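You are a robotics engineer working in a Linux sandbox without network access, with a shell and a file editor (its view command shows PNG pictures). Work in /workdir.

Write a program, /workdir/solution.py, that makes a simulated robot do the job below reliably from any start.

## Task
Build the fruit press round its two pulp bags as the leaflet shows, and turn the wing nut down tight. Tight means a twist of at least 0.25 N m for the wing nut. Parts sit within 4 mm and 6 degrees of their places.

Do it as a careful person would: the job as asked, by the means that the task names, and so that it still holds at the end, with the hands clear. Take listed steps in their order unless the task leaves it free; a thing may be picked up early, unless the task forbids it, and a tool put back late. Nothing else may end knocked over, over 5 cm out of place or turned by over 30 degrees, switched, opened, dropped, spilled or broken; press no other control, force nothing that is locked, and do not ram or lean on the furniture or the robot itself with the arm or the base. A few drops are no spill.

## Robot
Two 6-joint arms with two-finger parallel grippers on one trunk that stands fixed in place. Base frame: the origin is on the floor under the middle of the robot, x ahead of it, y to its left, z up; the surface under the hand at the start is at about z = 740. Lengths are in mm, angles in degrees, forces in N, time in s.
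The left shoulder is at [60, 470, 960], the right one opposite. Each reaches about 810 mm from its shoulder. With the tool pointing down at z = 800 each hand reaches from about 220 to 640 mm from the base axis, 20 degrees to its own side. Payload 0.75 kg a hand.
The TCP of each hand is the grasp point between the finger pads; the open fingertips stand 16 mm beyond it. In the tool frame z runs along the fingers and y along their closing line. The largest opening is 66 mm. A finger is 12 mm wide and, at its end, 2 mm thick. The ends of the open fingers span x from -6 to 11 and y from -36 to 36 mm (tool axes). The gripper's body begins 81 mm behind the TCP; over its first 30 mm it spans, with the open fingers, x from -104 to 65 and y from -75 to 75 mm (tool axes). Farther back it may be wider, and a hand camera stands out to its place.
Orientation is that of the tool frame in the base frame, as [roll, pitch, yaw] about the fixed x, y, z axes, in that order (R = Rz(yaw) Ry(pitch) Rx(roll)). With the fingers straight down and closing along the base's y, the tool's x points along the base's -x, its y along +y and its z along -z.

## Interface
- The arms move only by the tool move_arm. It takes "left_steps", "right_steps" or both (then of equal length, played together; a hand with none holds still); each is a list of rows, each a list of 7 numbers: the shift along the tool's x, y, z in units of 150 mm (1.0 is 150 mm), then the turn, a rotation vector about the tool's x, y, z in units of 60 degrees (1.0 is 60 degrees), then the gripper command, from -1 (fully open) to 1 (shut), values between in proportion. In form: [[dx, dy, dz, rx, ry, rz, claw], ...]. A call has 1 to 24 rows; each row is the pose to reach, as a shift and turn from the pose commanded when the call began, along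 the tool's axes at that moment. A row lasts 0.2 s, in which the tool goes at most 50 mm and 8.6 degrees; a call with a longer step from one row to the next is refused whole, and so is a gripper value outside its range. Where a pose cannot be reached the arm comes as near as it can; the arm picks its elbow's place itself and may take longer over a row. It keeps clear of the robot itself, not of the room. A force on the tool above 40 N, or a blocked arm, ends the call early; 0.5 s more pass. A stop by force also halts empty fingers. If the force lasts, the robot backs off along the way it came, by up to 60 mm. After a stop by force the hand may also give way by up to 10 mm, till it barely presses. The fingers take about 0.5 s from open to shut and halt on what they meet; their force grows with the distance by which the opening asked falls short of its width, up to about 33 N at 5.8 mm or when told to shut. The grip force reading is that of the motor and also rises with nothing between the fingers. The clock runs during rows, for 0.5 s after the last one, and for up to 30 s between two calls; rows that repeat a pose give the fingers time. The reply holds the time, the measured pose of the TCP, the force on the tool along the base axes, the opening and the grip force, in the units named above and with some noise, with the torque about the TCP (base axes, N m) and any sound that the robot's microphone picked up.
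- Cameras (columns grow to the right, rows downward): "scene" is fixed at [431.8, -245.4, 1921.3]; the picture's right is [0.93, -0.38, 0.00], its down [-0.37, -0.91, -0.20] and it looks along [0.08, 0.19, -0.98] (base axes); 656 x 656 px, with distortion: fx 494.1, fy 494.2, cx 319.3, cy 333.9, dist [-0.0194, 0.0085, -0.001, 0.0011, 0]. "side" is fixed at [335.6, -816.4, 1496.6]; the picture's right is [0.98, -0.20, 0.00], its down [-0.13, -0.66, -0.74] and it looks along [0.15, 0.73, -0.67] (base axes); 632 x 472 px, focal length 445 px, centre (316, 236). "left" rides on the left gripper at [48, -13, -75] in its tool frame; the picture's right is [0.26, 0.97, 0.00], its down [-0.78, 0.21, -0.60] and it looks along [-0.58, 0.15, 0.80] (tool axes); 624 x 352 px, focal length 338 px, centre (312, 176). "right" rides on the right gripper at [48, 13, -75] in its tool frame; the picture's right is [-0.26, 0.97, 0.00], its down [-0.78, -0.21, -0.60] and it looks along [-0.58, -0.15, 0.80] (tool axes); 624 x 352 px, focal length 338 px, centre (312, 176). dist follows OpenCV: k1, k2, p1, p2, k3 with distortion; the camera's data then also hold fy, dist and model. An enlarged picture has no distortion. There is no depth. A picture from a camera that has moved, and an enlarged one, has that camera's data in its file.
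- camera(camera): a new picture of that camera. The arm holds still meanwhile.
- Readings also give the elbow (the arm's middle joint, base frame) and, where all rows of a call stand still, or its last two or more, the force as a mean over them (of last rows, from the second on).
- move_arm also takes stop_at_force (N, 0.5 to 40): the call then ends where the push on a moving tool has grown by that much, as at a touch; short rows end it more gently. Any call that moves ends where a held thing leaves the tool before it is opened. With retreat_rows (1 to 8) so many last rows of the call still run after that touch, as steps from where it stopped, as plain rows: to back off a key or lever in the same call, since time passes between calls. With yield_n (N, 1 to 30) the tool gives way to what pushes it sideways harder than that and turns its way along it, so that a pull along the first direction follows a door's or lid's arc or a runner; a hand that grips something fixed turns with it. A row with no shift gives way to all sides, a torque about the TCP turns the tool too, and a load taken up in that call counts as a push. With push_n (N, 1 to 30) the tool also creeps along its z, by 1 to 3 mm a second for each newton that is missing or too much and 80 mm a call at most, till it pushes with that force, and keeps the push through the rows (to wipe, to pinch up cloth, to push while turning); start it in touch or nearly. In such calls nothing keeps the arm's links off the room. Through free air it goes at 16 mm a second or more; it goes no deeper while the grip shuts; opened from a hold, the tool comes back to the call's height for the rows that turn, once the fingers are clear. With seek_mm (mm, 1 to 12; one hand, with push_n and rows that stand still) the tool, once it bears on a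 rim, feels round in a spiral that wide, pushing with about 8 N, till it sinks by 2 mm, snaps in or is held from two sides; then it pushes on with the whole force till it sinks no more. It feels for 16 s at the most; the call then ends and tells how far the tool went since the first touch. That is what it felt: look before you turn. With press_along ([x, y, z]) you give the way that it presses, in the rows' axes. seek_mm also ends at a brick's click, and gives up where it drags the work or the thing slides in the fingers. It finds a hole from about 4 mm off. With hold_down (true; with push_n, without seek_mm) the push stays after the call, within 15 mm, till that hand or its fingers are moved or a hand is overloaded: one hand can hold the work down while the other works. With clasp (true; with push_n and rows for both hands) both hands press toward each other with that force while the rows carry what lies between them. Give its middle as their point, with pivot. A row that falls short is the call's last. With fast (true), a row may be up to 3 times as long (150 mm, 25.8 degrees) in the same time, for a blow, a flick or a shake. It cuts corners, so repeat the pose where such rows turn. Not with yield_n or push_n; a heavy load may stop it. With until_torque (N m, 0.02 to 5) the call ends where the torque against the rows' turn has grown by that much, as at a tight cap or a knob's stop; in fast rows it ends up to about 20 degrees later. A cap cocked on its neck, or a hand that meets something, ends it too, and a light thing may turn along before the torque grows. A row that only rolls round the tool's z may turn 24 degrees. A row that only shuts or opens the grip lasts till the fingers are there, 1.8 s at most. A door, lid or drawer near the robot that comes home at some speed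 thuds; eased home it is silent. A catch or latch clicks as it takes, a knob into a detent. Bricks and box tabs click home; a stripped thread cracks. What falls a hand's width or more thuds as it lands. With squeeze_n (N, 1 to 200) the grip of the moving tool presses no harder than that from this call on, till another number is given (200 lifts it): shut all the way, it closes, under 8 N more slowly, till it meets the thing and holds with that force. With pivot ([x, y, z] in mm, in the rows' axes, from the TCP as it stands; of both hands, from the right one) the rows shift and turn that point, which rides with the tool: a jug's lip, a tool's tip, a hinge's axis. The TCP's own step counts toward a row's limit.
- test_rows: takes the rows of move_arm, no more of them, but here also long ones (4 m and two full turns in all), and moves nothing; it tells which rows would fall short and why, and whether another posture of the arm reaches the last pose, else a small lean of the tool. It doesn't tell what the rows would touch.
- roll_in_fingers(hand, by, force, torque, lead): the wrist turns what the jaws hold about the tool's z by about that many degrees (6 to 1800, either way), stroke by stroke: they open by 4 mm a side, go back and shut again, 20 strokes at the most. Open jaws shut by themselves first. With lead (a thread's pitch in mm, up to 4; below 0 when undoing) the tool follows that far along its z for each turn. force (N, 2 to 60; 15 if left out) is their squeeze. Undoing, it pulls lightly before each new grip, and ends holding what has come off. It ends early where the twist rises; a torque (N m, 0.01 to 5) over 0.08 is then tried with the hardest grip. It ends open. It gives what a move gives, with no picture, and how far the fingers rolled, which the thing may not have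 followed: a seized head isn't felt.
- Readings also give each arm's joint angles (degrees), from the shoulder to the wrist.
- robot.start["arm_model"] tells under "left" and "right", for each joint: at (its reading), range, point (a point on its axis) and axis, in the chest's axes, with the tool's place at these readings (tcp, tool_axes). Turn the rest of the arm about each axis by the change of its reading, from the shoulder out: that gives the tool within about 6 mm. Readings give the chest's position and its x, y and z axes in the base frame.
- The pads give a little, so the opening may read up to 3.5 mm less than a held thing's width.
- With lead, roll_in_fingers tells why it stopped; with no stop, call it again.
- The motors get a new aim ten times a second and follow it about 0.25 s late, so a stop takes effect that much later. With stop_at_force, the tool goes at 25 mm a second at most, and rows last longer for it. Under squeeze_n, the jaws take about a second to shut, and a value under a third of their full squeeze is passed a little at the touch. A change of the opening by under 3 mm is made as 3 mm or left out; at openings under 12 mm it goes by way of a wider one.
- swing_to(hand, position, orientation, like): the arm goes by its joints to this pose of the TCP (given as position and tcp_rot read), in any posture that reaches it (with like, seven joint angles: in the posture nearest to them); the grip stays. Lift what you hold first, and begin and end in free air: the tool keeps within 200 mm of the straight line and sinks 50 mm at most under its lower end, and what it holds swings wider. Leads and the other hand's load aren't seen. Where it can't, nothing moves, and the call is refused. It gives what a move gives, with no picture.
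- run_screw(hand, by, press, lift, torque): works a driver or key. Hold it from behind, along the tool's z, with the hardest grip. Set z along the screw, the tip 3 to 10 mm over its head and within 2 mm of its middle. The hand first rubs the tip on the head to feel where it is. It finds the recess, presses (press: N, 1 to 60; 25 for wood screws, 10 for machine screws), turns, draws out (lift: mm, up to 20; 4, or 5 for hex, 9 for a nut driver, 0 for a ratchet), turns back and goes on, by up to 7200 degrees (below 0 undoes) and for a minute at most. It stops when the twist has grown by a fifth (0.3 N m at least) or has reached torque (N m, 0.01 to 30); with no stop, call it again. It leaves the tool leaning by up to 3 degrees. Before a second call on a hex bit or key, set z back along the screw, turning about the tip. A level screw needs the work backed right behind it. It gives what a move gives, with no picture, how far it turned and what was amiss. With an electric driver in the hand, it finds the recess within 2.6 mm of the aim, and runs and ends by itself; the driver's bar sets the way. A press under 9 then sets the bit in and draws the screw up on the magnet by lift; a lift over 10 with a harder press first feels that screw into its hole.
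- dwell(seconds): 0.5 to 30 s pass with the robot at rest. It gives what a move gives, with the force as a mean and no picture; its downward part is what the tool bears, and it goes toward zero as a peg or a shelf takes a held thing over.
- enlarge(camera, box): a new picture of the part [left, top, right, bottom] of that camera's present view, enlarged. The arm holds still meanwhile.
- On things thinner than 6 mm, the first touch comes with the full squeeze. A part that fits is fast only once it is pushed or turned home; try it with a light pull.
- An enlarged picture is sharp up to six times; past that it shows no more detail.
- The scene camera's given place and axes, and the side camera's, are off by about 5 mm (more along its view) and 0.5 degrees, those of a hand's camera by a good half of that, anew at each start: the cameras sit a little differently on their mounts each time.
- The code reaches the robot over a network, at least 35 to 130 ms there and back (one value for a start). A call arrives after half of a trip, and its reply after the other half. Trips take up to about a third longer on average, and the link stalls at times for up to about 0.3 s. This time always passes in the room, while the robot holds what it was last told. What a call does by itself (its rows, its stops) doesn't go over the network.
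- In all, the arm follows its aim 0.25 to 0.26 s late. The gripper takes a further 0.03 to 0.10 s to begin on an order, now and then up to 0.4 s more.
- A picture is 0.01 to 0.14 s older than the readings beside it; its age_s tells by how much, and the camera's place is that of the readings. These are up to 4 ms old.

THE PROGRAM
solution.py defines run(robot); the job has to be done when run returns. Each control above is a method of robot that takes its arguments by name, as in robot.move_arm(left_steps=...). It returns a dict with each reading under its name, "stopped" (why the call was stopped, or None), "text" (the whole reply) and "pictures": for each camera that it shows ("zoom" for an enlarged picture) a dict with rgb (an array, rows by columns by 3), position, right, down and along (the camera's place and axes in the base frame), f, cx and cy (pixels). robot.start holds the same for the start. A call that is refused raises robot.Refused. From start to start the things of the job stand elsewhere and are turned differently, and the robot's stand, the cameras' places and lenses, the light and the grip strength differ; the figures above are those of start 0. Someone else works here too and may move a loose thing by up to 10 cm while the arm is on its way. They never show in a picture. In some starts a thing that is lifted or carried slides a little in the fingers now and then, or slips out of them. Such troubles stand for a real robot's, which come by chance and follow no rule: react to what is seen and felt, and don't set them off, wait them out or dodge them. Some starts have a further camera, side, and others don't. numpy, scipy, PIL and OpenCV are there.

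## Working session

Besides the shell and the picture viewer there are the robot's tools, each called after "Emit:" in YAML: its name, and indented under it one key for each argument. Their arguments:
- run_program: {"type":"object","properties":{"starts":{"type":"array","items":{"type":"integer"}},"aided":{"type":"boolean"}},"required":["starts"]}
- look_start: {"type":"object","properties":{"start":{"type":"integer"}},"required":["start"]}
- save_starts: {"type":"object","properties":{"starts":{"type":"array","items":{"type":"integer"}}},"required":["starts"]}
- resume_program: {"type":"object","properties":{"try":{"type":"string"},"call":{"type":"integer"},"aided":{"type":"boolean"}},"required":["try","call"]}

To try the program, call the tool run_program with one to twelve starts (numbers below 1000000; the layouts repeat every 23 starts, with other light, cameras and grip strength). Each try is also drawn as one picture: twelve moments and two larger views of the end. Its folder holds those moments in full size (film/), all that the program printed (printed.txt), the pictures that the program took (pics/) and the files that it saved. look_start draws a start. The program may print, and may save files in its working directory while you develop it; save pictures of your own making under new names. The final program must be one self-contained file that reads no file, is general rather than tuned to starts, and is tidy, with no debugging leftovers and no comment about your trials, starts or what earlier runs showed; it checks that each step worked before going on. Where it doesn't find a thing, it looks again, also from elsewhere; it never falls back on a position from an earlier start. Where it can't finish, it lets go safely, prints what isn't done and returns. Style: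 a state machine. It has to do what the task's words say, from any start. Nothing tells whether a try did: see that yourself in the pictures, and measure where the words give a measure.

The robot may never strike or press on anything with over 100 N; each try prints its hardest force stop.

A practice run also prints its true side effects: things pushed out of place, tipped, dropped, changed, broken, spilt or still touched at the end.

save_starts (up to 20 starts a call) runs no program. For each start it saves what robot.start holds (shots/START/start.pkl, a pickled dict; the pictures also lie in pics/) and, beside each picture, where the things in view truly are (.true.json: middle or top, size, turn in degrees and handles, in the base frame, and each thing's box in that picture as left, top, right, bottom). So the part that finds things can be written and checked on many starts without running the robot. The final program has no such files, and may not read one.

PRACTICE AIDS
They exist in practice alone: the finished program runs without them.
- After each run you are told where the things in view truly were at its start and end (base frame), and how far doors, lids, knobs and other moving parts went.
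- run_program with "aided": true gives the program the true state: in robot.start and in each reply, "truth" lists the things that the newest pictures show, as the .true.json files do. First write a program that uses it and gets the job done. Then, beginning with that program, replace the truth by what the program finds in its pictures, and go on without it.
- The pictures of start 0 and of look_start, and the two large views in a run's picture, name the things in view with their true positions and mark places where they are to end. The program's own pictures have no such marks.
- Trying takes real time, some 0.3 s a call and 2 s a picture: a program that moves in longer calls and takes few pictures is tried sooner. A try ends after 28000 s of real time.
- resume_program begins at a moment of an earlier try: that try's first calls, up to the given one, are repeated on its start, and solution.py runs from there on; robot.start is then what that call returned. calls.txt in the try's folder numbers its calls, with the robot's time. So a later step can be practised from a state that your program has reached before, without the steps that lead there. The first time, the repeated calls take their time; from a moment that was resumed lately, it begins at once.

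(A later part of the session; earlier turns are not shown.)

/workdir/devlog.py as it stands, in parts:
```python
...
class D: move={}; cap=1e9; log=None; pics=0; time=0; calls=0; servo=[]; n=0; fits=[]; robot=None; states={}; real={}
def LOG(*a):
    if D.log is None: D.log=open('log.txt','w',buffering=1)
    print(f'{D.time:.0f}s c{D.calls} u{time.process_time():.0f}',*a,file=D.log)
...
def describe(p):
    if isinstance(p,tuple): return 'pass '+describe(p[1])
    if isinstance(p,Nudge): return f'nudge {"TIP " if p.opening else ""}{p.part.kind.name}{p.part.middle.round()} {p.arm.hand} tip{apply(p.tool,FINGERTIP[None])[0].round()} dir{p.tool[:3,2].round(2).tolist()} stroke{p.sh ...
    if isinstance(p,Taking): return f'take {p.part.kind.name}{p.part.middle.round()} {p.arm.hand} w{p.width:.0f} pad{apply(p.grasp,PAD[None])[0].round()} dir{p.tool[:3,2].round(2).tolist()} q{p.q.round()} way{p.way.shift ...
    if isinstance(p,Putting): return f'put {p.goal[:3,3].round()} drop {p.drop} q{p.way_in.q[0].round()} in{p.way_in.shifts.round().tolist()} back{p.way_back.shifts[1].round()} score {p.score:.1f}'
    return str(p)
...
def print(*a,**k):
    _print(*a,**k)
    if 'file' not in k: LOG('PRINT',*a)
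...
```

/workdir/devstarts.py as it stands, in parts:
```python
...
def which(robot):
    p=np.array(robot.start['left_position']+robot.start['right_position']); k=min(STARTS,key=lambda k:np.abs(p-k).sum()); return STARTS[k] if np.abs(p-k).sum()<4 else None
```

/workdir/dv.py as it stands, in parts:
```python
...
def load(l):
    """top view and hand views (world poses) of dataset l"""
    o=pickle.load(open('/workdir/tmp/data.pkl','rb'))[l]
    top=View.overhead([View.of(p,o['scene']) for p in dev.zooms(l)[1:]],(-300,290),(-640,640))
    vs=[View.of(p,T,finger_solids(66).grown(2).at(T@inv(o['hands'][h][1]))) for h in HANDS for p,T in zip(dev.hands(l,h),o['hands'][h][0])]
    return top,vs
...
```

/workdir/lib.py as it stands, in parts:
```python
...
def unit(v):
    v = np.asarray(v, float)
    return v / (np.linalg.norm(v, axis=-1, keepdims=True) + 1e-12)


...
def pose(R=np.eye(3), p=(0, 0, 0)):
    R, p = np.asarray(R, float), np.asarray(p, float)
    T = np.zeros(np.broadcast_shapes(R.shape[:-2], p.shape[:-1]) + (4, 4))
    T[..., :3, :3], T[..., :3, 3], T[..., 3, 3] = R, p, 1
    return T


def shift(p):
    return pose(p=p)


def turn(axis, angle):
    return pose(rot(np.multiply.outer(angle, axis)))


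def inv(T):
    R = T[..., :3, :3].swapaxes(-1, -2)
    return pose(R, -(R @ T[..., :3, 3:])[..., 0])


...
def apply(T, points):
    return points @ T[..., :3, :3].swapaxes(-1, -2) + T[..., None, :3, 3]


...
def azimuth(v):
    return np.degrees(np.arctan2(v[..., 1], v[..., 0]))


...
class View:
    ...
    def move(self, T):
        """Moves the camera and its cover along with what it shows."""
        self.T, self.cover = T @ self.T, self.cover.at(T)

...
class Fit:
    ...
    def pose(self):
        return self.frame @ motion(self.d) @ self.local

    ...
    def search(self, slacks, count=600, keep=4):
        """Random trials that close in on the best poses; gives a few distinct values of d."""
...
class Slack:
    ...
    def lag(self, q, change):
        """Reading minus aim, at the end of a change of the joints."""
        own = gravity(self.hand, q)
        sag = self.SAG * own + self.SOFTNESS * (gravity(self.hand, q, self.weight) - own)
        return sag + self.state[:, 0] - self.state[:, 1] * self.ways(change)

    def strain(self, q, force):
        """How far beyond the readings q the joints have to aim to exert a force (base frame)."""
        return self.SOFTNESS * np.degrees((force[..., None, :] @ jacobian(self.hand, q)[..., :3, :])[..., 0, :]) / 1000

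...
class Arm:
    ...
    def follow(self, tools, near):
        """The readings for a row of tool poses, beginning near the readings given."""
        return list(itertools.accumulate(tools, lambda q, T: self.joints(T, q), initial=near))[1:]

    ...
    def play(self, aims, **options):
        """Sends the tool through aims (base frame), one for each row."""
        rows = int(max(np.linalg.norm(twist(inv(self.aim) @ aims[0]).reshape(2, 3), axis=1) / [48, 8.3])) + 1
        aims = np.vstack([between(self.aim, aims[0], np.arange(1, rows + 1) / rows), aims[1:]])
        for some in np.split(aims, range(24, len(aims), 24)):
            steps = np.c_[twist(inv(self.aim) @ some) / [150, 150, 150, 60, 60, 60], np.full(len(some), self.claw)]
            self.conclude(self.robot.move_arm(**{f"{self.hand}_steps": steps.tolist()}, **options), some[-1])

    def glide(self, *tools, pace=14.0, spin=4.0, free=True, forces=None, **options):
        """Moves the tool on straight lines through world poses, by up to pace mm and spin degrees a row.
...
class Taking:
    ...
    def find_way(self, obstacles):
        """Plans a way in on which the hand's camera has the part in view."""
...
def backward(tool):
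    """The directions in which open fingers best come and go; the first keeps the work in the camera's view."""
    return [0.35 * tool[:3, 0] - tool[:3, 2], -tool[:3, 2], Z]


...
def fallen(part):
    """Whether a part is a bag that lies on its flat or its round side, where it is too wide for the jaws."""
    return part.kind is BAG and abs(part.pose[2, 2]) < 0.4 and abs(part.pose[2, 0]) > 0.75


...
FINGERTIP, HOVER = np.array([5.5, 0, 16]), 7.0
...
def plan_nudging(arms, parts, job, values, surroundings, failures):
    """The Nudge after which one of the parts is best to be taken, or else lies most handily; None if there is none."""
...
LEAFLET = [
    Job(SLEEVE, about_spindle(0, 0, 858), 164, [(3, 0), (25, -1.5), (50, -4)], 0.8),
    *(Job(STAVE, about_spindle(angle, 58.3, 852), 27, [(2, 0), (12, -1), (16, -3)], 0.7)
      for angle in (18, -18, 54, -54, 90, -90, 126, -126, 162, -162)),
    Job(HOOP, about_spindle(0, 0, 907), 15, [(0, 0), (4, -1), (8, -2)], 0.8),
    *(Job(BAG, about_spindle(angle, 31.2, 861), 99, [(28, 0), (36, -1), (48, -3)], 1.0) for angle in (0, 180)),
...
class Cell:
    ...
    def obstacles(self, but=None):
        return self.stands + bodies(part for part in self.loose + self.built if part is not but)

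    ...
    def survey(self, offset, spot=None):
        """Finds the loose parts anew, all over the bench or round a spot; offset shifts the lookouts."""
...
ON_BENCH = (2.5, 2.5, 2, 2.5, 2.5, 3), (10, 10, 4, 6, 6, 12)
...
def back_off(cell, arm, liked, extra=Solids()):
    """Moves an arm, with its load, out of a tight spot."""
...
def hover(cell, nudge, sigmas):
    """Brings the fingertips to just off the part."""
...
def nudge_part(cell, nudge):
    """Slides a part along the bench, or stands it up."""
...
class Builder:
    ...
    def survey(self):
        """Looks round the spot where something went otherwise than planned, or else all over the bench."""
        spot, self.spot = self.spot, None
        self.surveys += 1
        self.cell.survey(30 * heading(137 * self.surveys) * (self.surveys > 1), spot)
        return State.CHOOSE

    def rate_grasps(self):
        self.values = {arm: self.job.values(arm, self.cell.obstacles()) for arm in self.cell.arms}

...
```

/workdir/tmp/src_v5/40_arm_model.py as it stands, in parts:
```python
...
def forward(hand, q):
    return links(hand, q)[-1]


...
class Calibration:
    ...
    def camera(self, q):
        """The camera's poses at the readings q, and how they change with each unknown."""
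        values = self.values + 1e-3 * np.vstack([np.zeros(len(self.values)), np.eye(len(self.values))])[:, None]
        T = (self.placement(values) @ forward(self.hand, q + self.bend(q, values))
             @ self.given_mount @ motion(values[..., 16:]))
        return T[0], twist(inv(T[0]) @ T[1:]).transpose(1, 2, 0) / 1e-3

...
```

```bash
cd /workdir; for s in 4 16; do echo == $s; grep -v "cam \|swing\|^.*cal \|pan q" runs/020_start$s/log.txt | sed -n '1,45p' | cut -c1-170 | sed 's/survey.*\(bag\[[^]]*\]q[0-9]*\).*\(bag\[[^]]*\]q[0-9]*\).*/survey \1 \2/' | grep -A40 NUDGE | head -26; done; cat fv.py | head -30
```

```text
== 4
71s c56 u28 NUDGE bag nudge TIP bag[ 174. -315.  761.] right tip[ 144. -320.  789.] dir[0.4, 0.06, -0.91] stroke[-62.  -9. -18.] to[ 114. -324.  782.] score -19.8
96s c57 u28   jaws r 24 -> 24.4 force 0.1
101s c59 u28   glide r 5mm miss [0.2 3.  1.5] F [1. 0. 2.] open 24.4
101s c60 u28   fit1 close_in bag q0.57 views [25] d [ 0.3  1.5 -0.5 -1.5  0.1  0.1] at [ 174.8 -313.6  760.7]
102s c61 u28   glide r 36mm miss [1.6 3.9 3. ] F [-10.  -2.   1.] open 24.4
102s c62 u28   fit2 close_in bag q0.55 views [25, 26] d [-1.1 -0.1  0.6 -0.9  1.3  1.8] at [ 173.3 -315.2  761.8]
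104s c63 u28   glide r 5mm miss [-0.3  2.2  1.1] F [-5. -0. -2.] open 24.4
105s c64 u28   glide r 35mm miss [1.6 1.1 3. ] F [-12.  -2.   2.] open 24.4
106s c65 u28   glide r 1mm miss [1.1 1.  2. ] F [ 6.  1. -1.] open 24.4
107s c66 u28   glide r 1mm miss [0.3 1.  1.1] F [ 7.  1. -0.] open 24.4
109s c67 u28   glide r 14mm miss [-4.2  0.1 -4.7] F [-12.  -2.  22.] open 24.7
110s c69 u29   glide r 1mm miss [-4.2 -0.  -4.2] F [ 5.  2. 10.] open 24.4
112s c71 u29   glide r 13mm miss [-5.9 -0.6 -7.3] F [8. 1. 6.] open 24.4
113s c73 u29   glide r 14mm miss [ -7.8  -0.7 -11.3] F [ 8.  1. -3.] open 24.4
114s c75 u29   glide r 7mm miss [-5.3 -1.2 -7. ] F [10.  2. -4.] open 24.4
116s c77 u29   glide r 11mm miss [-5.9  0.4 -6.1] F [10.  2. -4.] open 24.4
117s c79 u29   glide r 8mm miss [-5.9  0.4 -7.5] F [10.  2. -4.] open 24.4
118s c81 u29   glide r 4mm miss [-2.2  0.6 -4.1] F [10.  2. -4.] open 24.4
120s c83 u29   glide r 20mm miss [-2.7  2.2  0.1] F [10.  2. -5.] open 24.4
122s c85 u29   glide r 71mm miss [-1.6  0.7 -0. ] F [ 8.  1. -4.] open 24.4
122s c85 u29 SURVEY bag 
132s c97 u30   glide r 6mm miss [-0.6 -2.7  1.4] F [-8. -5. -2.] open 24.4
137s c100 u30   glide r 7mm miss [ 0.9  1.5 -1.5] F [0. 2. 3.] open 24.4
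140s c103 u30   glide r 7mm miss [ 1.4  0.4 -1. ] F [-6. -3.  2.] open 24.4
144s c106 u30   glide r 4mm miss [-0.3  1.  -2.2] F [-8. -3. -0.] open 24.4
149s c108 u34 survey nut[-120,-425,766]q82 sta[177,442,745]q81 blo[-198,-99,765]q81 sta[189,318,745]q80 boa[-195,-31,764]q79 sta[-181,155,757]q78 sta[-88,188,757]q76 hoo[
== 16
70s c56 u18 NUDGE bag nudge TIP bag[ 166. -271.  759.] right tip[ 144. -294.  785.] dir[0.45, 0.46, -0.77] stroke[-43. -44. -18.] to[ 124. -314.  778.] score -17.2
84s c57 u18   jaws r 24 -> 24.1 force 0.0
90s c59 u18   glide r 2mm miss [-0.2  2.4  3.9] F [-7.  0.  1.] open 24.1
90s c60 u18   fit1 close_in bag q0.89 views [25] d [-0.7 -0.9 -0.  -2.2  2.3 -1.3] at [ 165.7 -271.9  758.7]
92s c61 u18   glide r 33mm miss [1.9 0.6 4.3] F [-8. -1.  3.] open 24.1
92s c62 u18   fit2 close_in bag q0.85 views [25, 26] d [-0.8 -1.3  0.2 -2.6  2.6 -1.3] at [ 165.6 -272.3  759. ]
93s c63 u18   glide r 3mm miss [0.7 0.4 1.8] F [12.  1. -3.] open 24.1
95s c64 u18   glide r 36mm miss [0.6 2.3 1.4] F [-9. -1.  4.] open 24.1
96s c65 u18   glide r 1mm miss [0.1 1.5 0.7] F [ 3.  0. -1.] open 24.1
97s c66 u18   glide r 0mm miss [0.  1.4 0.6] F [ 2. -1. -2.] open 24.1
101s c67 u18   glide r 64mm miss [-0.5  1.8  2. ] F [ 9.  0. -6.] open 24.1
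103s c68 u18   glide r 70mm miss [-2.3  2.  -0.1] F [ 7. -0. -4.] open 24.1
103s c68 u18 SURVEY bag 
116s c80 u20   glide r 7mm miss [ 0.9 -0.8  0.2] F [-2. -1.  1.] open 24.1
120s c83 u20   glide r 8mm miss [ 2.3 -1.3  0.5] F [0. 1. 3.] open 24.1
124s c86 u20   glide r 4mm miss [1.3 0.  2.8] F [ 7.  5. -1.] open 24.1
127s c89 u20   glide r 8mm miss [ 0.7 -1.2 -1. ] F [-1. -1.  2.] open 24.1
131s c91 u21 survey sta[-191,44,758]q85 sta[-159,8,757]q84 sta[-87,349,757]q81 sta[185,200,745]q81 sta[-48,409,757]q79 hoo[-164,229,762]q78 bag[87,-213,796]q77 sta[-149,9
131s c91 u21 CHOOSE bag 
131s c91 u23 NUDGE bag nudge bag[ 175. -275.  759.] right tip[ 137. -308.  753.] dir[0.48, 0.34, -0.81] stroke[45. 31.  0.] to[ 218. -242.  759.] score 2.2
135s c92 u23   jaws r 0 -> 0.0 force 19.6
140s c94 u23   glide r 3mm miss [-0.9 -0.2 -0. ] F [2. 0. 1.] open 0.0
140s c95 u23   fit3 close_in bag q0.69 views [40] d [ 2.  -2.9 -1.2 -0.9  1.4  1.9] at [ 176.8 -278.1  758.3]
142s c96 u23   glide r 35mm miss [-1.   1.4  1.9] F [-9. -0.  3.] open 0.0
142s c97 u23   fit4 close_in bag q0.74 views [40, 41] d [ 2.5 -3.1 -1.5 -1.   1.3  2.1] at [ 177.3 -278.2  758. ]
143s c98 u23   glide r 3mm miss [0.9 0.2 0.9] F [-8. -1.  3.] open 0.0
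import sys,cv2,numpy as np
# fv.py run start n n n ... : fit overlays in rows up to 1500 px
out=sys.argv[1]; ims=[]
for a in sys.argv[2:]:
    if ':' in a: d='/workdir/runs/%03d_start%s'%(int(a.split(':')[0]),a.split(':')[1]); continue
    if a[0]=='p':
        import glob; fs=sorted(glob.glob(d+'/pics/*.png'),key=lambda f:int(f.split('/')[-1].split('_')[0])); fs=[f for f in fs if not f.split('/')[-1].startswith('000')]; im=cv2.imread(fs[int(a[1:])-1]); ims.append(cv2.resize(im,(im.shape[1]*300//im.shape[0],300),interpolation=cv2.INTER_AREA)); continue
    lo,hi=(a.split('-')*2)[:2]
    for n in range(int(lo),int(hi)+1):
        im=cv2.imread(d+'/fits/%03d.jpg'%n)
        if im is not None: ims+=np.split(im,im.shape[1]//300,1)
rows=[[]]
for im in ims:
    if sum(i.shape[1] for i in rows[-1])+im.shape[1]>1600: rows.append([])
    rows[-1].append(im)
rows=[np.hstack(r) for r in rows]; W=max(r.shape[1] for r in rows)
cv2.imwrite(f'/workdir/tmp/{out}.png',np.vstack([np.pad(r,((0,0),(0,W-r.shape[1]),(0,0))) for r in rows]))
```

```bash
cd /workdir && python fv.py a 20:4 p26 p27 p28 p29 p30 p31 p32 p33 p35 20:39 p27 p29 p30 p31 p32 p33
```

```text
(no output)
```

View /workdir/tmp/a.png

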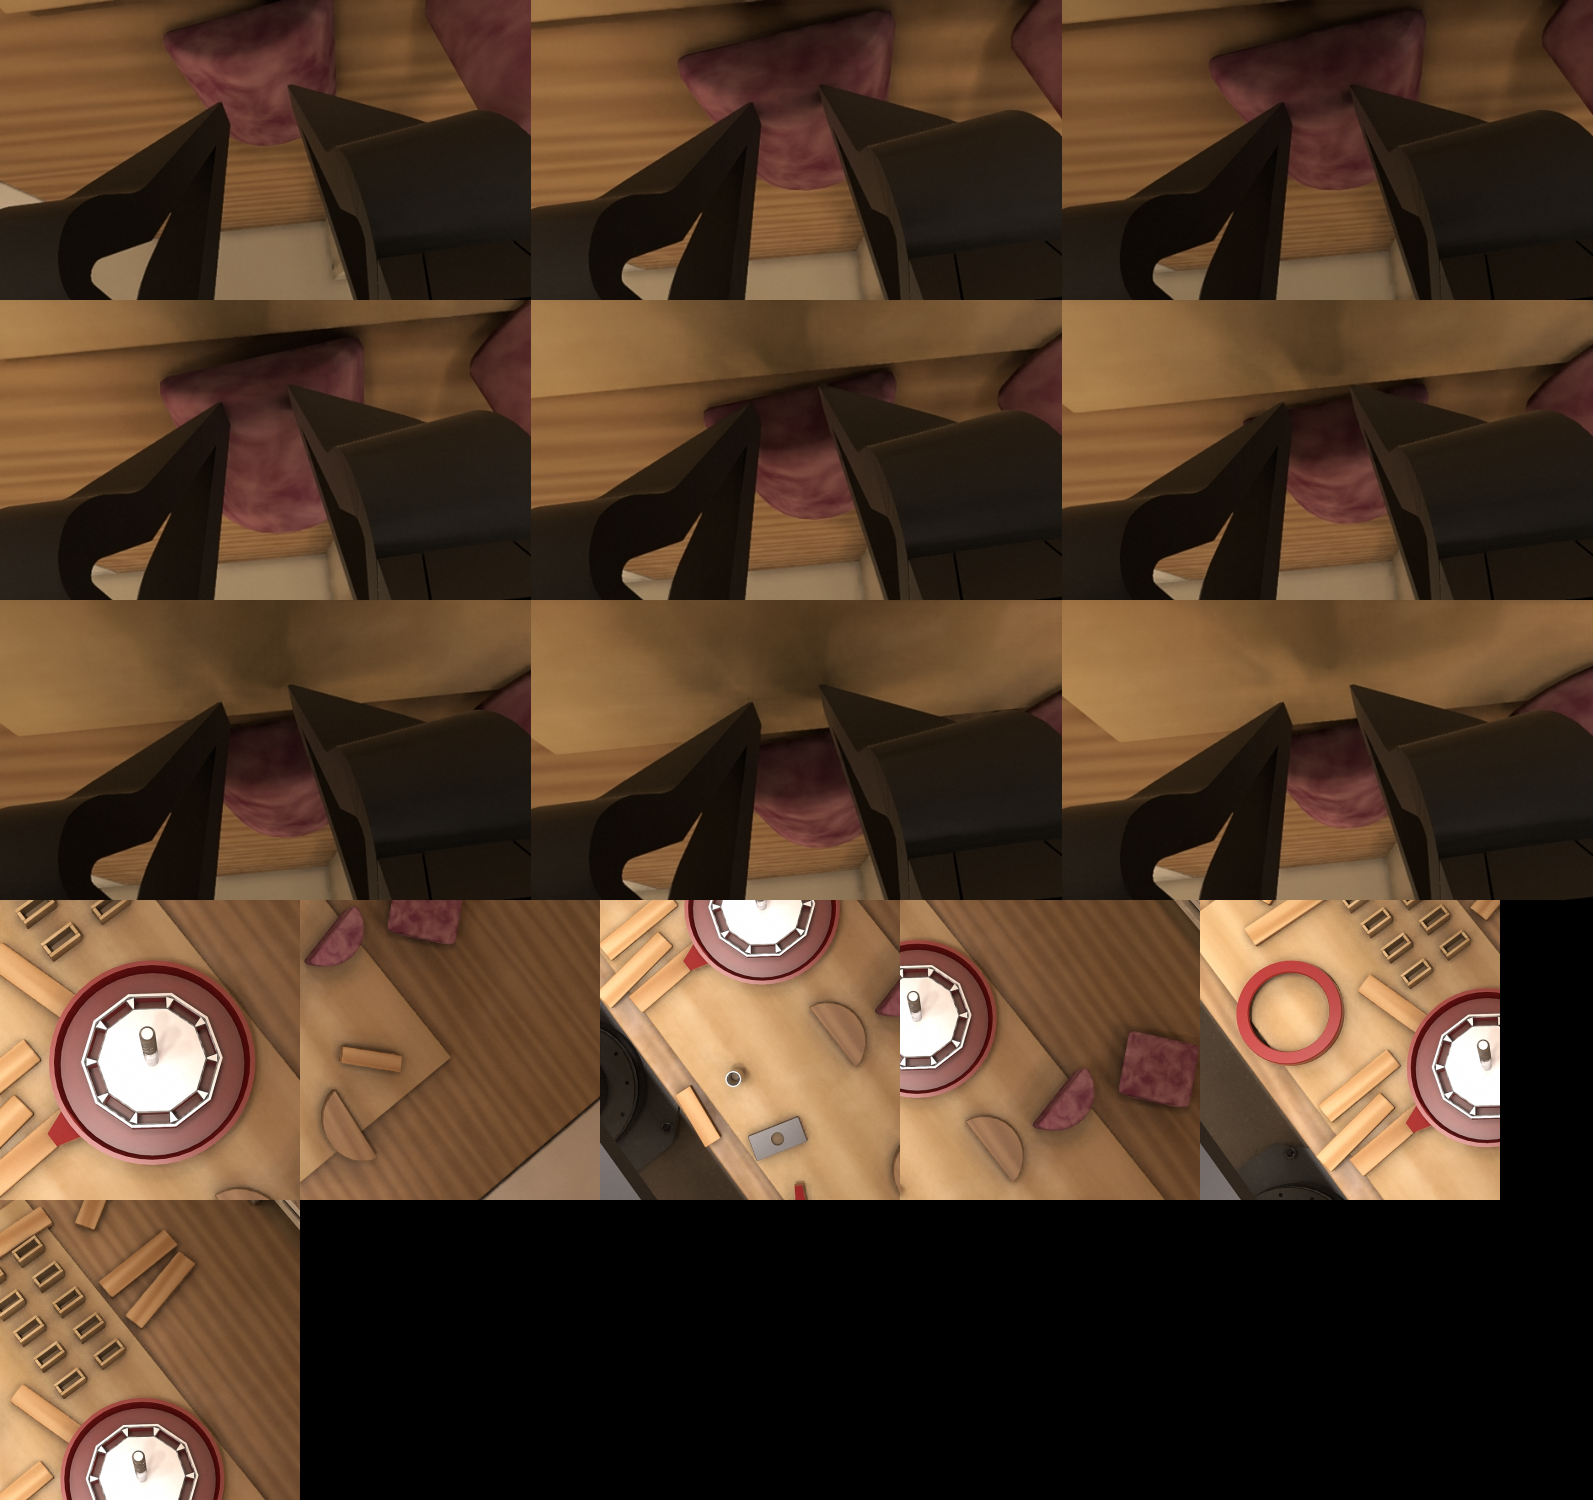

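```bash
cd /workdir && cat > tmp/tips.py <<'E'
import re,sys,glob
run=sys.argv[1]
for d in sorted(glob.glob(f'/workdir/runs/{int(run):03d}_start*'),key=lambda d:int(d.split('start')[1])):
    out=d.split('start')[1]+':'
    for l in open(d+'/log.txt'):
        if ' survey ' in l: out+=' S'+''.join(re.findall(r'bag(\[[^]]*,7[5-9]\d\]q\d+|\[[^]]*,8\d\d\]q\d+)',l))
        elif 'NUDGE bag' in l: m=re.search(r'to\[([^]]*)\].*score (\S+)',l); out+=(' TIP' if 'TIP' in l else ' slide')+'>'+','.join(x.strip('.') for x in m[1].split()[:2])+f'({m[2]})'
        elif 'PICK bag' in l: out+=' PICK'
        elif 'PRINT' in l: out+=' !'
    print(out)
E
python tmp/tips.py 20
```

```text
1: S[107,-206,796]q78[-30,-476,759]q68 slide>-10,-518(3.4) S[107,-206,796]q78[-8,-519,758]q68 TIP>-64,-494(3.0) ! S[107,-206,796]q78[0,-511,758]q64 slide>24,-515(4.1) S[107,-206,796]q78[26,-516,759]q64 TIP>-32,-495(2.9) S[107,-206,796]q78[-36,-500,778]q64 PICK ! S[107,-206,796]q78[24,-521,759]q65 TIP>-35,-508(0.4)
4: S[104,-193,796]q73[174,-315,761]q60 TIP>114,-324(-19.8) S[104,-193,796]q75[173,-317,764]q67 slide>159,-293(3.2) S[104,-193,796]q75[160,-291,762]q67 TIP>98,-291(2.6) S[104,-193,796]q76[165,-301,763]q58 slide>220,-320(2.5) S[104,-193,796]q76[224,-315,764]q58 TIP>178,-359(4.5)
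7: S[100,-209,796]q75[174,-351,762]q63 TIP>115,-369(-18.8) S[100,-209,796]q69[113,-370,781]q63 PICK ! S[100,-209,796]q69[173,-350,762]q63 slide>212,-353(2.6) S[100,-209,796]q69[212,-354,761]q63 TIP>164,-393(4.8) S[100,-209,796]q69[157,-388,783]q63 PICK ! S[100,-209,796]q69[208,-346,762]q68 TIP>159,-384(-2.2)
9: S[84,-421,794]q70[152,-135,762]q65 TIP>118,-188(-17.5) S[84,-421,794]q70[160,-135,759]q72 TIP>120,-184(-24.7) S[120,-184,782]q72[84,-421,794]q70 PICK ! S[84,-421,795]q74[173,-141,758]q71 slide>185,-124(2.9)
10: S[62,-261,796]q77[32,-494,759]q68 slide>112,-519(2.5) S[62,-261,796]q77[112,-519,760]q68 slide>133,-518(4.0) ! S[62,-261,796]q77[83,-507,758]q61 slide>113,-504(3.9) S[63,-261,796]q69[111,-501,761]q61 slide>118,-518(4.0) ! S[63,-261,796]q69[83,-505,760]q58 slide>133,-490(3.3) S[62,-260,796]q74[137,-492,759]q58 TIP>102,-440(3.2)
16: S[87,-213,796]q77[166,-271,759]q62 TIP>124,-314(-17.2) S[87,-213,796]q77[175,-275,759]q60 slide>218,-242(2.2) S[87,-213,796]q77[220,-245,758]q60 TIP>175,-285(3.6) S[86,-213,796]q68[178,-279,784]q66 PICK !
19: S[105,-213,796]q68[169,-341,768]q63 TIP>117,-378(-17.7) S[104,-213,795]q64[114,-378,792]q63 PICK ! S[104,-213,795]q64[169,-341,770]q60 slide>146,-325(3.1) S[104,-213,795]q64[158,-321,769]q62 TIP>101,-352(-18.8) S[105,-212,794]q59[99,-352,795]q62 PICK ! S[105,-212,794]q59[158,-322,770]q65 TIP>101,-351(-25.8)
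27: S[104,-194,796]q73[174,-317,760]q61 slide>217,-325(3.3) S[104,-194,796]q73[222,-322,763]q61 TIP>168,-353(3.8) S[104,-194,796]q73[218,-312,763]q60 TIP>164,-342(-3.5) S[103,-194,797]q72[162,-341,784]q60 PICK ! S[104,-194,797]q72[217,-314,763]q64 TIP>163,-344(-10.6) S[104,-194,797]q72[216,-315,763]q66 TIP>161,-345(-17.6)
30: S[100,-208,796]q75[173,-351,762]q62 slide>216,-354(3.1) S[100,-209,795]q74[216,-353,763]q62 TIP>167,-392(4.8) S[100,-209,795]q74[162,-385,785]q62 PICK ! S[100,-208,795]q76[210,-346,760]q62 TIP>158,-381(-2.3)
32: S[84,-420,796]q75[151,-136,763]q64 slide>177,-122(3.4) S[84,-420,796]q75[170,-118,758]q64 slide>175,-98(3.3) S[84,-420,796]q75[183,-103,759]q62 slide>202,-96(0.8) S[84,-420,796]q75[200,-99,759]q62 ! S[84,-420,796]q75[195,-90,758]q70 !
33: S[62,-260,796]q72[32,-493,760]q68 slide>112,-518(2.5) S[63,-261,795]q75[110,-518,761]q68 slide>132,-517(3.1) S[63,-261,795]q75[131,-520,765]q68 TIP>113,-461(2.5) ! S[62,-261,796]q75[103,-503,757]q64 slide>135,-517(3.3) S[62,-261,796]q75[135,-515,758]q64 TIP>115,-458(-4.3)
39: S[86,-212,795]q68[165,-272,760]q59 slide>214,-245(2.6) S[86,-212,795]q68[213,-245,760]q59 slide>225,-218(2.4) S[86,-212,795]q68[224,-221,762]q59 TIP>180,-264(2.2) S[86,-212,795]q68[185,-266,783]q59 PICK ! S[86,-212,795]q68[229,-224,759]q66 TIP>182,-266(-4.4)
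```

```bash
cd /workdir && python - <<'E'
import json,glob
f=sorted(glob.glob('/workdir/shots/4/pics/*right*.true.json'))[0]
d=json.load(open(f)); d=d if isinstance(d,list) else d.get('things',d)
print([x for x in d if 'bag' in str(x)][:2])
E
cat src/35_finder.py | sed -n 1,144p | grep -n "def find" -A48 | tail -52; grep -n "def finger_solids" -B12 -A8 src/40_arm_model.py | cut -c1-170
```

```text
[{'name': 'pulp bag', 'centre': [624.0, -213.0, 795.0], 'size': [99.0, 39.0, 86.0], 'yaw': 114.0, 'tilt': 0, 'foot_top_z': [752.0, 838.0], 'box': [277, 195, 332, 258]}, {'name': 'pulp bag', 'centre': [696.0, -335.0, 760.0], 'size': [99.0, 39.0, 86.0], 'yaw': 99.0, 'tilt': 90, 'foot_top_z': [740.0, 779.0], 'box': [217, 211, 279, 257]}]
120:    def find(self, hints):
121-        """All the loose parts that show. Hints are parts as they lay before; those that the close views
122-        do not show are taken to lie there still."""
123-        first = len(self.parts)
124-        for part in sorted(hints, key=lambda part: -part.quality):
125-            if self.lacking(part.kind):
126-                if part.quality and sum(view.sees(part.middle, bodies(self.parts[:first])) for view in self.views[1:]) < 2:
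127-                    self.accept(part)
128-                else:
129-                    self.consider(part.kind, part.pose, (1.5, 1.5, 1, 1.5, 1.5, 2))
130-        for most, kind in itertools.product((6, 12, 24), KINDS):
131-            if self.lacking(kind):
132-                self.seek(kind, most + 2 * self.lacking(kind), most // 2 + self.lacking(kind))
133-                for part in sorted(self.doubtful, key=lambda part: (part.kind is not kind, -part.quality))[:3]:
134-                    if part.kind is kind and self.lacking(kind) and most > 6:
135-                        self.doubtful.remove(part)
136-                        self.consider(kind, part.pose, (7, 7, 7, 11, 11, 9), (7, 5, 3, 2), 720)
137-        while self.doubtful:
138-            for part in self.doubtful:
139-                part.quality = self.judge(part) if self.lacking(part.kind) else 0
140-            self.doubtful = sorted((part for part in self.doubtful if part.quality > self.LIKELY),
141-                                   key=lambda part: part.quality)
142-            if self.doubtful:
143-                self.accept(self.doubtful.pop())
144-        return self.parts[first:]
168-    low, high, outer = (np.interp(-zs, -FINGER[:, 0], FINGER[:, i]) for i in (1, 2, 3))
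169-    return np.array([(x, y, z) for z, a, b, o in zip(zs, low, high, outer)
170-                     for x in np.linspace(a, b, across) for y in (FINGER_SLANT * (16 - z), o)])
171-
172-
173-FINGER_SOLID = Solids.union(Solids.hull(finger_points(FINGER[i:i + 2, 0], 2)) for i in range(len(FINGER) - 1))
174-HAND_SOLID = Solids.union([Solids.box((-33, 30), (-75, 75), (-106, -78)), Solids.box((-104, -33), (-22, 22), (-130, -85)),
175-                           Solids.box((-36, 30), (-38, 38), (-215, -106)), Solids.box((25, 65), (-25, 25), (-92, -69))])
176-FOREARM_SOLID = Solids.box((0, FOREARM + 20), (-32, 32), (-32, 32))
177-UPPER_ARM_SOLID = Solids.box((-40, 80), (-45, 45), (-60, UPPER_ARM + 30))
178-
179-
180:def finger_solids(opening):
181-    finger = FINGER_SOLID.at(shift(opening / 2 * Y))
182-    return finger + finger.at(np.diag([1.0, -1, 1, 1]))
183-
184-
185-def fill_hand():
186-    """Balls that fill a gripper with a margin: x, y, z, radius and the side of the jaw that they ride on."""
187-    dots = np.vstack([finger_points(np.array([16, 10, 3, -5.0]), 2), finger_points(np.array([-14, -24, -34.0]), 3),
188-                      finger_points(np.array([-46, -58, -70.0]), 4)])
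```

```bash
cd /workdir && grep -n "^FINGER" -A2 src/40_arm_model.py | head -5; cat > tmp/m_exp.py <<'E'
def main(b):
    s=which(b.cell.robot); cell=b.cell; L=LEAFLET; D.cap=380; b.jobs=L[12:13]; G=globals()
    tp=tippings; G['tippings']=lambda *a:[n for n in tp(*a) if n.score>-10]
    b.start(); b.survey(); b.rate_grasps()
    p=[p for p in cell.loose if fallen(p)][0]; B=cell.arms[1].calibration.base; last=[p.middle]
    def truth():
        for cam in ('right','scene'):
            r=cell.robot.camera(camera=cam)
            ts=[t for t in r.get('truth',[]) if t['name']=='pulp bag' and np.linalg.norm(apply(B,np.array([t['centre']]))[0]-last[0])<75]
            if ts: last[0]=apply(B,np.array([ts[0]['centre']]))[0]; return last[0],ts[0]['yaw'],ts[0]['tilt']
        return last[0],0,-1
    c0,y0,_=truth(); P0=p.pose.copy()
    def update():
        c,y,t=truth()
        if t>60: p.pose=shift((c-c0)+P0[:3,3])@turn(Z,(y-y0+90)%180-90)@shift(-P0[:3,3])@P0
        return c,t
    V=[('A',10,10,6,24),('C',10,10,30,24),('B',16,4,6,24),('D',14,14,46,24),('E',12,4,6,50),('F',16,5,20,50)]; k=s
    while True:
      try:
        update(); n=plan_nudging(cell.arms,[p],b.job,b.values,cell.obstacles,[]); LOG('NUDGE',describe(n))
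        if not n: return
        if not n.opening: nudge_part(cell,n); continue
        name,N0,N1,pace,op=V[k%len(V)]; k+=1; arm=n.arm; ahead=unit(n.shifts[-1]*[1,1,0])
        n.approach=inv(p.pose)@shift(-11*ahead)@n.tool; n.opening=op; n.find_way(cell.obstacles(p))
        hover(cell,n,ON_BENCH); T=n.tool; c1,_,t1=truth(); sink=-(10+(4 if op>40 and p.pose[2,0]>0 else 0))*Z
        xs=np.arange(0,71,7.); out=f'{name} {"round" if p.pose[2,0]>0 else "flat"}up pitch {np.degrees(np.arcsin(-T[2,2])):.0f} x{T[2,0]:.1f} az{azimuth(-ahead):.0f}:'
        Ns=np.interp(xs,(25,60),(N0,N1)); zs=np.interp(xs,(35,50,70),(0,-6,-18))*(N1<N0)
        def note():
            c,y,t=truth(); tip=apply(arm.tool,FINGERTIP[None])[0]-p.middle; F=B[:3,:3]@D.move[arm.hand+'_contact_force']
            return f' [{tip@ahead:.0f},{tip[2]:.0f} F{F@ahead:.0f},{F[2]:.0f} b{(c-c1)@ahead:.0f},{(c-c1)[2]:.0f} t{t}]'
        arm.glide(shift(sink)@T,pace=6,forces=-N0*Z); out+=note()
        tools=shift(sink+np.outer(xs,ahead)+np.outer(zs,Z))[1:]@T; Fs=(np.outer(0.3*Ns*(xs<45),ahead)-np.outer(Ns,Z))[1:]
        if pace<10:
            for Tk,f in zip(tools,Fs): arm.glide(Tk,pace=pace,forces=f); out+=note()
        else:
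            q=np.array(arm.follow(tools,arm.q)); aims=q-arm.slack.lag(q,q-arm.q)+arm.slack.strain(q,Fs@B[:3,:3]); step=int(pace//7)
            arm.play(forward(arm.hand,np.vstack([aims[step-1::step],aims[-1],aims[-1]]))); arm.push=0*Z; out+=note()
        arm.glide(shift(12*ahead+12*Z)@arm.tool); c,t=update(); out+=f' END t{t} moved {(c-c1)@ahead:.0f}'; LOG('RESULT',out)
        if t<45:
            start=shift(c+34*ahead+28*Z-apply(T,FINGERTIP[None])[0])@T
            arm.glide(start); arm.glide(shift(-42*ahead)@start,free=False); arm.glide(start)
        back_off(cell,arm,backward(arm.tool)+[Z]) if t>45 else arm.glide(shift(50*Z)@arm.tool)
      except Trouble as e:
        LOG('TROUBLE',e); arm=cell.arms[1]; arm.glide(shift(30*Z)@arm.tool)
E
./build.sh devlog.py devstarts.py tmp/m_exp.py
```

```text
161:FINGER = np.array([(16, 0.5, 10.5, 2), (0, -6, 11.5, 9), (-35, -19, 17, 23), (-62, -27, 28, 26), (-78, -20, 22, 26)])
162:FINGER_SLANT = 0.085
163-PAD = np.array([5.5, 0, 11])
164-
--
```

Emit:
run_program:
  starts: [4,7,16,24,27,39]
  aided: true

```text
start 4: the program ran to its end; ended at 380 s after 316 calls; force stops 4, the hardest at 46 N; side effects: none; picture: runs/021_start4/film.png
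truly, at the start (base frame, mm): spindle sleeve middle [355.0, -175.0, 792.0], turned -90.0 degrees; stave middle [601.0, 107.0, 757.0], turned -175.0 degrees; stave middle [296.0, 111.0, 752.0], turned 0.0 degrees; stave middle [525.0, 217.0, 812.0], turned -111.0 degrees; stave middle [432.0, 168.0, 757.0], turned 174.0 degrees; stave middle [340.0, 135.0, 757.0], turned 174.0 degrees; stave middle [697.0, 421.0, 745.0], turned -63.0 degrees; stave middle [644.0, 86.0, 800.0], turned 174.0 degrees; stave middle [584.0, 422.0, 755.0], turned 90.0 degrees; stave middle [561.0, 150.0, 812.0], turned -22.0 degrees; stave middle [708.0, 298.0, 745.0], turned 161.0 degrees; top hoop middle [388.0, 308.0, 761.0], turned -124.0 degrees; pulp bag middle [624.0, -213.0, 795.0], turned 114.0 degrees; half-round board middle [325.0, -51.0, 763.0], turned -165.0 degrees; press block middle [322.0, -119.0, 764.0], turned -173.0 degrees; pulp bag middle [696.0, -335.0, 760.0], turned 99.0 degrees
truly, at the end (base frame, mm): spindle sleeve middle [355.0, -175.0, 792.0], turned -90.0 degrees; stave middle [601.0, 107.0, 757.0], turned -175.0 degrees; stave middle [296.0, 111.0, 752.0], turned 0.0 degrees; stave middle [525.0, 216.0, 812.0], turned -111.0 degrees; stave middle [432.0, 168.0, 757.0], turned 174.0 degrees; stave middle [340.0, 135.0, 757.0], turned 174.0 degrees; stave middle [697.0, 421.0, 745.0], turned -63.0 degrees; stave middle [644.0, 86.0, 800.0], turned 174.0 degrees; stave middle [584.0, 422.0, 755.0], turned 90.0 degrees; stave middle [561.0, 150.0, 812.0], turned -22.0 degrees; stave middle [708.0, 298.0, 745.0], turned 161.0 degrees; top hoop middle [388.0, 308.0, 761.0], turned -124.0 degrees; pulp bag middle [624.0, -213.0, 795.0], turned 114.0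 degrees; half-round board middle [325.0, -51.0, 763.0], turned -165.0 degrees; press block middle [322.0, -119.0, 764.0], turned -173.0 degrees; pulp bag middle [754.0, -315.0, 760.0], turned 126.0 degrees
cut off
time 380 calls 316 pics 118 cpu 63

start 7: the program ran to its end; ended at 382 s after 351 calls; force stops 0; side effects: none; picture: runs/021_start7/film.png
truly, at the start (base frame, mm): spindle sleeve middle [355.0, -175.0, 792.0], turned -90.0 degrees; stave middle [619.0, 362.0, 764.0], turned 87.0 degrees; stave middle [525.0, 284.0, 812.0], turned -90.0 degrees; stave middle [489.0, 110.0, 757.0], turned 173.0 degrees; stave middle [459.0, 398.0, 757.0], turned -103.0 degrees; stave middle [356.0, 64.0, 757.0], turned 173.0 degrees; stave middle [598.0, 118.0, 757.0], turned 179.0 degrees; stave middle [389.0, 113.0, 757.0], turned 173.0 degrees; stave middle [700.0, 326.0, 745.0], turned -37.0 degrees; stave middle [654.0, 421.0, 754.0], turned 0.0 degrees; stave middle [639.0, 259.0, 756.0], turned 0.0 degrees; top hoop middle [393.0, 258.0, 761.0], turned 72.0 degrees; pulp bag middle [619.0, -228.0, 795.0], turned -160.0 degrees; half-round board middle [497.0, -230.0, 763.0], turned -119.0 degrees; press block middle [430.0, -215.0, 764.0], turned -90.0 degrees; pulp bag middle [695.0, -369.0, 760.0], turned 105.0 degrees
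truly, at the end (base frame, mm): spindle sleeve middle [355.0, -175.0, 792.0], turned -90.0 degrees; stave middle [619.0, 362.0, 764.0], turned 87.0 degrees; stave middle [525.0, 284.0, 812.0], turned -90.0 degrees; stave middle [489.0, 110.0, 757.0], turned 173.0 degrees; stave middle [459.0, 398.0, 757.0], turned -103.0 degrees; stave middle [356.0, 64.0, 757.0], turned 173.0 degrees; stave middle [598.0, 118.0, 757.0], turned 179.0 degrees; stave middle [389.0, 113.0, 757.0], turned 173.0 degrees; stave middle [700.0, 326.0, 745.0], turned -37.0 degrees; stave middle [654.0, 421.0, 754.0], turned 0.0 degrees; stave middle [639.0, 259.0, 756.0], turned 0.0 degrees; top hoop middle [393.0, 258.0, 761.0], turned 72.0 degrees; pulp bag middle [619.0, -228.0, 795.0], turned -160.0 degrees; half-round board middle [497.0, -230.0, 763.0], turned -119.0 degrees; press block middle [430.0, -215.0, 764.0], turned -90.0 degrees; pulp bag middle [718.0, -278.0, 760.0], turned 104.0 degrees
cut off
time 382 calls 351 pics 171 cpu 131

start 16: the program ran to its end; ended at 380 s after 308 calls; force stops 12, the hardest at 40 N; side effects: press bag1 is still touched; picture: runs/021_start16/film.png
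truly, at the start (base frame, mm): spindle sleeve middle [355.0, -175.0, 792.0], turned -90.0 degrees; stave middle [433.0, 329.0, 757.0], turned 170.0 degrees; stave middle [704.0, 229.0, 745.0], turned -167.0 degrees; stave middle [362.0, -12.0, 757.0], turned 169.0 degrees; stave middle [728.0, 350.0, 745.0], turned 23.0 degrees; stave middle [371.0, 71.0, 757.0], turned 170.0 degrees; stave middle [704.0, 180.0, 745.0], turned -175.0 degrees; stave middle [477.0, 125.0, 757.0], turned 170.0 degrees; stave middle [472.0, 389.0, 757.0], turned -140.0 degrees; stave middle [584.0, 363.0, 757.0], turned 174.0 degrees; stave middle [330.0, 24.0, 757.0], turned 7.0 degrees; top hoop middle [356.0, 209.0, 761.0], turned 102.0 degrees; pulp bag middle [606.0, -232.0, 795.0], turned -167.0 degrees; half-round board middle [510.0, -215.0, 763.0], turned -90.0 degrees; press block middle [545.0, -380.0, 764.0], turned -47.0 degrees; pulp bag middle [686.0, -291.0, 760.0], turned -45.0 degrees
truly, at the end (base frame, mm): spindle sleeve middle [355.0, -175.0, 792.0], turned -90.0 degrees; stave middle [433.0, 329.0, 757.0], turned 170.0 degrees; stave middle [704.0, 229.0, 745.0], turned -167.0 degrees; stave middle [362.0, -12.0, 757.0], turned 169.0 degrees; stave middle [728.0, 350.0, 745.0], turned 23.0 degrees; stave middle [371.0, 71.0, 757.0], turned 170.0 degrees; stave middle [704.0, 180.0, 745.0], turned -175.0 degrees; stave middle [477.0, 125.0, 757.0], turned 170.0 degrees; stave middle [472.0, 389.0, 757.0], turned -140.0 degrees; stave middle [584.0, 363.0, 757.0], turned 174.0 degrees; stave middle [330.0, 24.0, 757.0], turned 7.0 degrees; top hoop middle [356.0, 209.0, 761.0], turned 102.0 degrees; pulp bag middle [606.0, -232.0, 795.0], turned -167.0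 degrees; half-round board middle [510.0, -215.0, 763.0], turned -90.0 degrees; press block middle [545.0, -380.0, 764.0], turned -47.0 degrees; pulp bag middle [687.0, -302.0, 783.0], turned -53.0 degrees
cut off
time 380 calls 308 pics 123 cpu 98

start 24: the program ran to its end; ended at 382 s after 322 calls; force stops 1, the hardest at 51 N; side effects: none; picture: runs/021_start24/film.png
truly, at the start (base frame, mm): spindle sleeve middle [405.0, -125.0, 792.0], turned -90.0 degrees; stave middle [633.0, 531.0, 745.0], turned -12.0 degrees; stave middle [419.0, 357.0, 812.0], turned -45.0 degrees; stave middle [637.0, 383.0, 802.0], turned 0.0 degrees; stave middle [381.0, 76.0, 757.0], turned 46.0 degrees; stave middle [490.0, 400.0, 767.0], turned -177.0 degrees; stave middle [681.0, 326.0, 757.0], turned 178.0 degrees; stave middle [679.0, 174.0, 757.0], turned -166.0 degrees; stave middle [379.0, 348.0, 757.0], turned -21.0 degrees; stave middle [585.0, 431.0, 757.0], turned 174.0 degrees; stave middle [496.0, 429.0, 757.0], turned 2.0 degrees; top hoop middle [444.0, 234.0, 761.0], turned -179.0 degrees; pulp bag middle [677.0, -175.0, 795.0], turned 139.0 degrees; half-round board middle [560.0, -165.0, 763.0], turned -90.0 degrees; press block middle [694.0, -264.0, 762.0], turned -159.0 degrees; pulp bag middle [540.0, -446.0, 760.0], turned -134.0 degrees
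truly, at the end (base frame, mm): spindle sleeve middle [405.0, -125.0, 792.0], turned -90.0 degrees; stave middle [633.0, 531.0, 745.0], turned -12.0 degrees; stave middle [419.0, 357.0, 812.0], turned -45.0 degrees; stave middle [637.0, 383.0, 802.0], turned 0.0 degrees; stave middle [381.0, 76.0, 757.0], turned 46.0 degrees; stave middle [490.0, 400.0, 767.0], turned -177.0 degrees; stave middle [681.0, 326.0, 757.0], turned 178.0 degrees; stave middle [679.0, 174.0, 757.0], turned -166.0 degrees; stave middle [379.0, 348.0, 757.0], turned -21.0 degrees; stave middle [585.0, 431.0, 757.0], turned 174.0 degrees; stave middle [496.0, 429.0, 757.0], turned 2.0 degrees; top hoop middle [444.0, 234.0, 761.0], turned -179.0 degrees; pulp bag middle [677.0, -175.0, 795.0], turned 139.0 degrees; half-round board middle [560.0, -165.0, 763.0], turned -90.0 degrees; press block middle [694.0, -264.0, 762.0], turned -159.0 degrees; pulp bag middle [644.0, -481.0, 760.0], turned -98.0 degrees
cut off
time 382 calls 322 pics 125 cpu 58

start 27: the program ran to its end; ended at 380 s after 343 calls; force stops 5, the hardest at 46 N; side effects: none; picture: runs/021_start27/film.png
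truly, at the start (base frame, mm): spindle sleeve middle [355.0, -175.0, 792.0], turned -90.0 degrees; stave middle [601.0, 107.0, 757.0], turned -175.0 degrees; stave middle [296.0, 111.0, 752.0], turned 0.0 degrees; stave middle [525.0, 217.0, 812.0], turned -111.0 degrees; stave middle [432.0, 168.0, 757.0], turned 174.0 degrees; stave middle [340.0, 135.0, 757.0], turned 174.0 degrees; stave middle [696.0, 422.0, 745.0], turned -63.0 degrees; stave middle [644.0, 86.0, 800.0], turned 174.0 degrees; stave middle [584.0, 422.0, 755.0], turned 90.0 degrees; stave middle [561.0, 150.0, 812.0], turned -22.0 degrees; stave middle [708.0, 298.0, 745.0], turned 161.0 degrees; top hoop middle [388.0, 308.0, 761.0], turned -124.0 degrees; pulp bag middle [624.0, -213.0, 795.0], turned 114.0 degrees; half-round board middle [325.0, -51.0, 763.0], turned -165.0 degrees; press block middle [322.0, -119.0, 764.0], turned -173.0 degrees; pulp bag middle [696.0, -335.0, 760.0], turned 99.0 degrees
truly, at the end (base frame, mm): spindle sleeve middle [342.0, -175.0, 792.0], turned -91.0 degrees; stave middle [594.0, 102.0, 757.0], turned -173.0 degrees; stave middle [289.0, 112.0, 752.0], turned -1.0 degrees; stave middle [520.0, 213.0, 812.0], turned -113.0 degrees; stave middle [426.0, 166.0, 757.0], turned 173.0 degrees; stave middle [334.0, 135.0, 757.0], turned 173.0 degrees; stave middle [696.0, 422.0, 745.0], turned -63.0 degrees; stave middle [644.0, 86.0, 800.0], turned 174.0 degrees; stave middle [584.0, 417.0, 755.0], turned 89.0 degrees; stave middle [555.0, 145.0, 812.0], turned -23.0 degrees; stave middle [708.0, 298.0, 745.0], turned 161.0 degrees; top hoop middle [385.0, 307.0, 761.0], turned -125.0 degrees; pulp bag middle [611.0, -219.0, 795.0], turned 113.0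 degrees; half-round board middle [315.0, -50.0, 763.0], turned -166.0 degrees; press block middle [311.0, -119.0, 764.0], turned -174.0 degrees; pulp bag middle [752.0, -326.0, 760.0], turned 114.0 degrees
cut off
time 380 calls 343 pics 128 cpu 57

start 39: the program ran to its end; ended at 116 s after 82 calls; force stops 0; side effects: none; picture: runs/021_start39/film.png
truly, at the start (base frame, mm): spindle sleeve middle [355.0, -175.0, 792.0], turned -90.0 degrees; stave middle [433.0, 329.0, 757.0], turned 170.0 degrees; stave middle [704.0, 229.0, 745.0], turned -167.0 degrees; stave middle [362.0, -12.0, 757.0], turned 169.0 degrees; stave middle [728.0, 350.0, 745.0], turned 23.0 degrees; stave middle [371.0, 71.0, 757.0], turned 170.0 degrees; stave middle [704.0, 180.0, 745.0], turned -175.0 degrees; stave middle [477.0, 125.0, 757.0], turned 170.0 degrees; stave middle [472.0, 389.0, 757.0], turned -140.0 degrees; stave middle [584.0, 363.0, 757.0], turned 174.0 degrees; stave middle [330.0, 24.0, 757.0], turned 7.0 degrees; top hoop middle [356.0, 209.0, 761.0], turned 102.0 degrees; pulp bag middle [606.0, -232.0, 795.0], turned -167.0 degrees; half-round board middle [510.0, -215.0, 763.0], turned -90.0 degrees; press block middle [545.0, -380.0, 764.0], turned -47.0 degrees; pulp bag middle [686.0, -291.0, 760.0], turned -45.0 degrees
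truly, at the end (base frame, mm): spindle sleeve middle [355.0, -175.0, 792.0], turned -90.0 degrees; stave middle [433.0, 329.0, 757.0], turned 170.0 degrees; stave middle [704.0, 229.0, 745.0], turned -167.0 degrees; stave middle [362.0, -12.0, 757.0], turned 169.0 degrees; stave middle [728.0, 350.0, 745.0], turned 23.0 degrees; stave middle [371.0, 71.0, 757.0], turned 170.0 degrees; stave middle [704.0, 180.0, 745.0], turned -175.0 degrees; stave middle [477.0, 125.0, 757.0], turned 170.0 degrees; stave middle [472.0, 389.0, 757.0], turned -140.0 degrees; stave middle [584.0, 363.0, 757.0], turned 174.0 degrees; stave middle [330.0, 24.0, 757.0], turned 7.0 degrees; top hoop middle [356.0, 209.0, 761.0], turned 102.0 degrees; pulp bag middle [606.0, -232.0, 795.0], turned -167.0 degrees; half-round board middle [510.0, -215.0, 763.0], turned -90.0 degrees; press block middle [545.0, -380.0, 764.0], turned -47.0 degrees; pulp bag middle [754.0, -252.0, 760.0], turned -38.0 degrees
time 116 calls 82 pics 32 cpu 24
```

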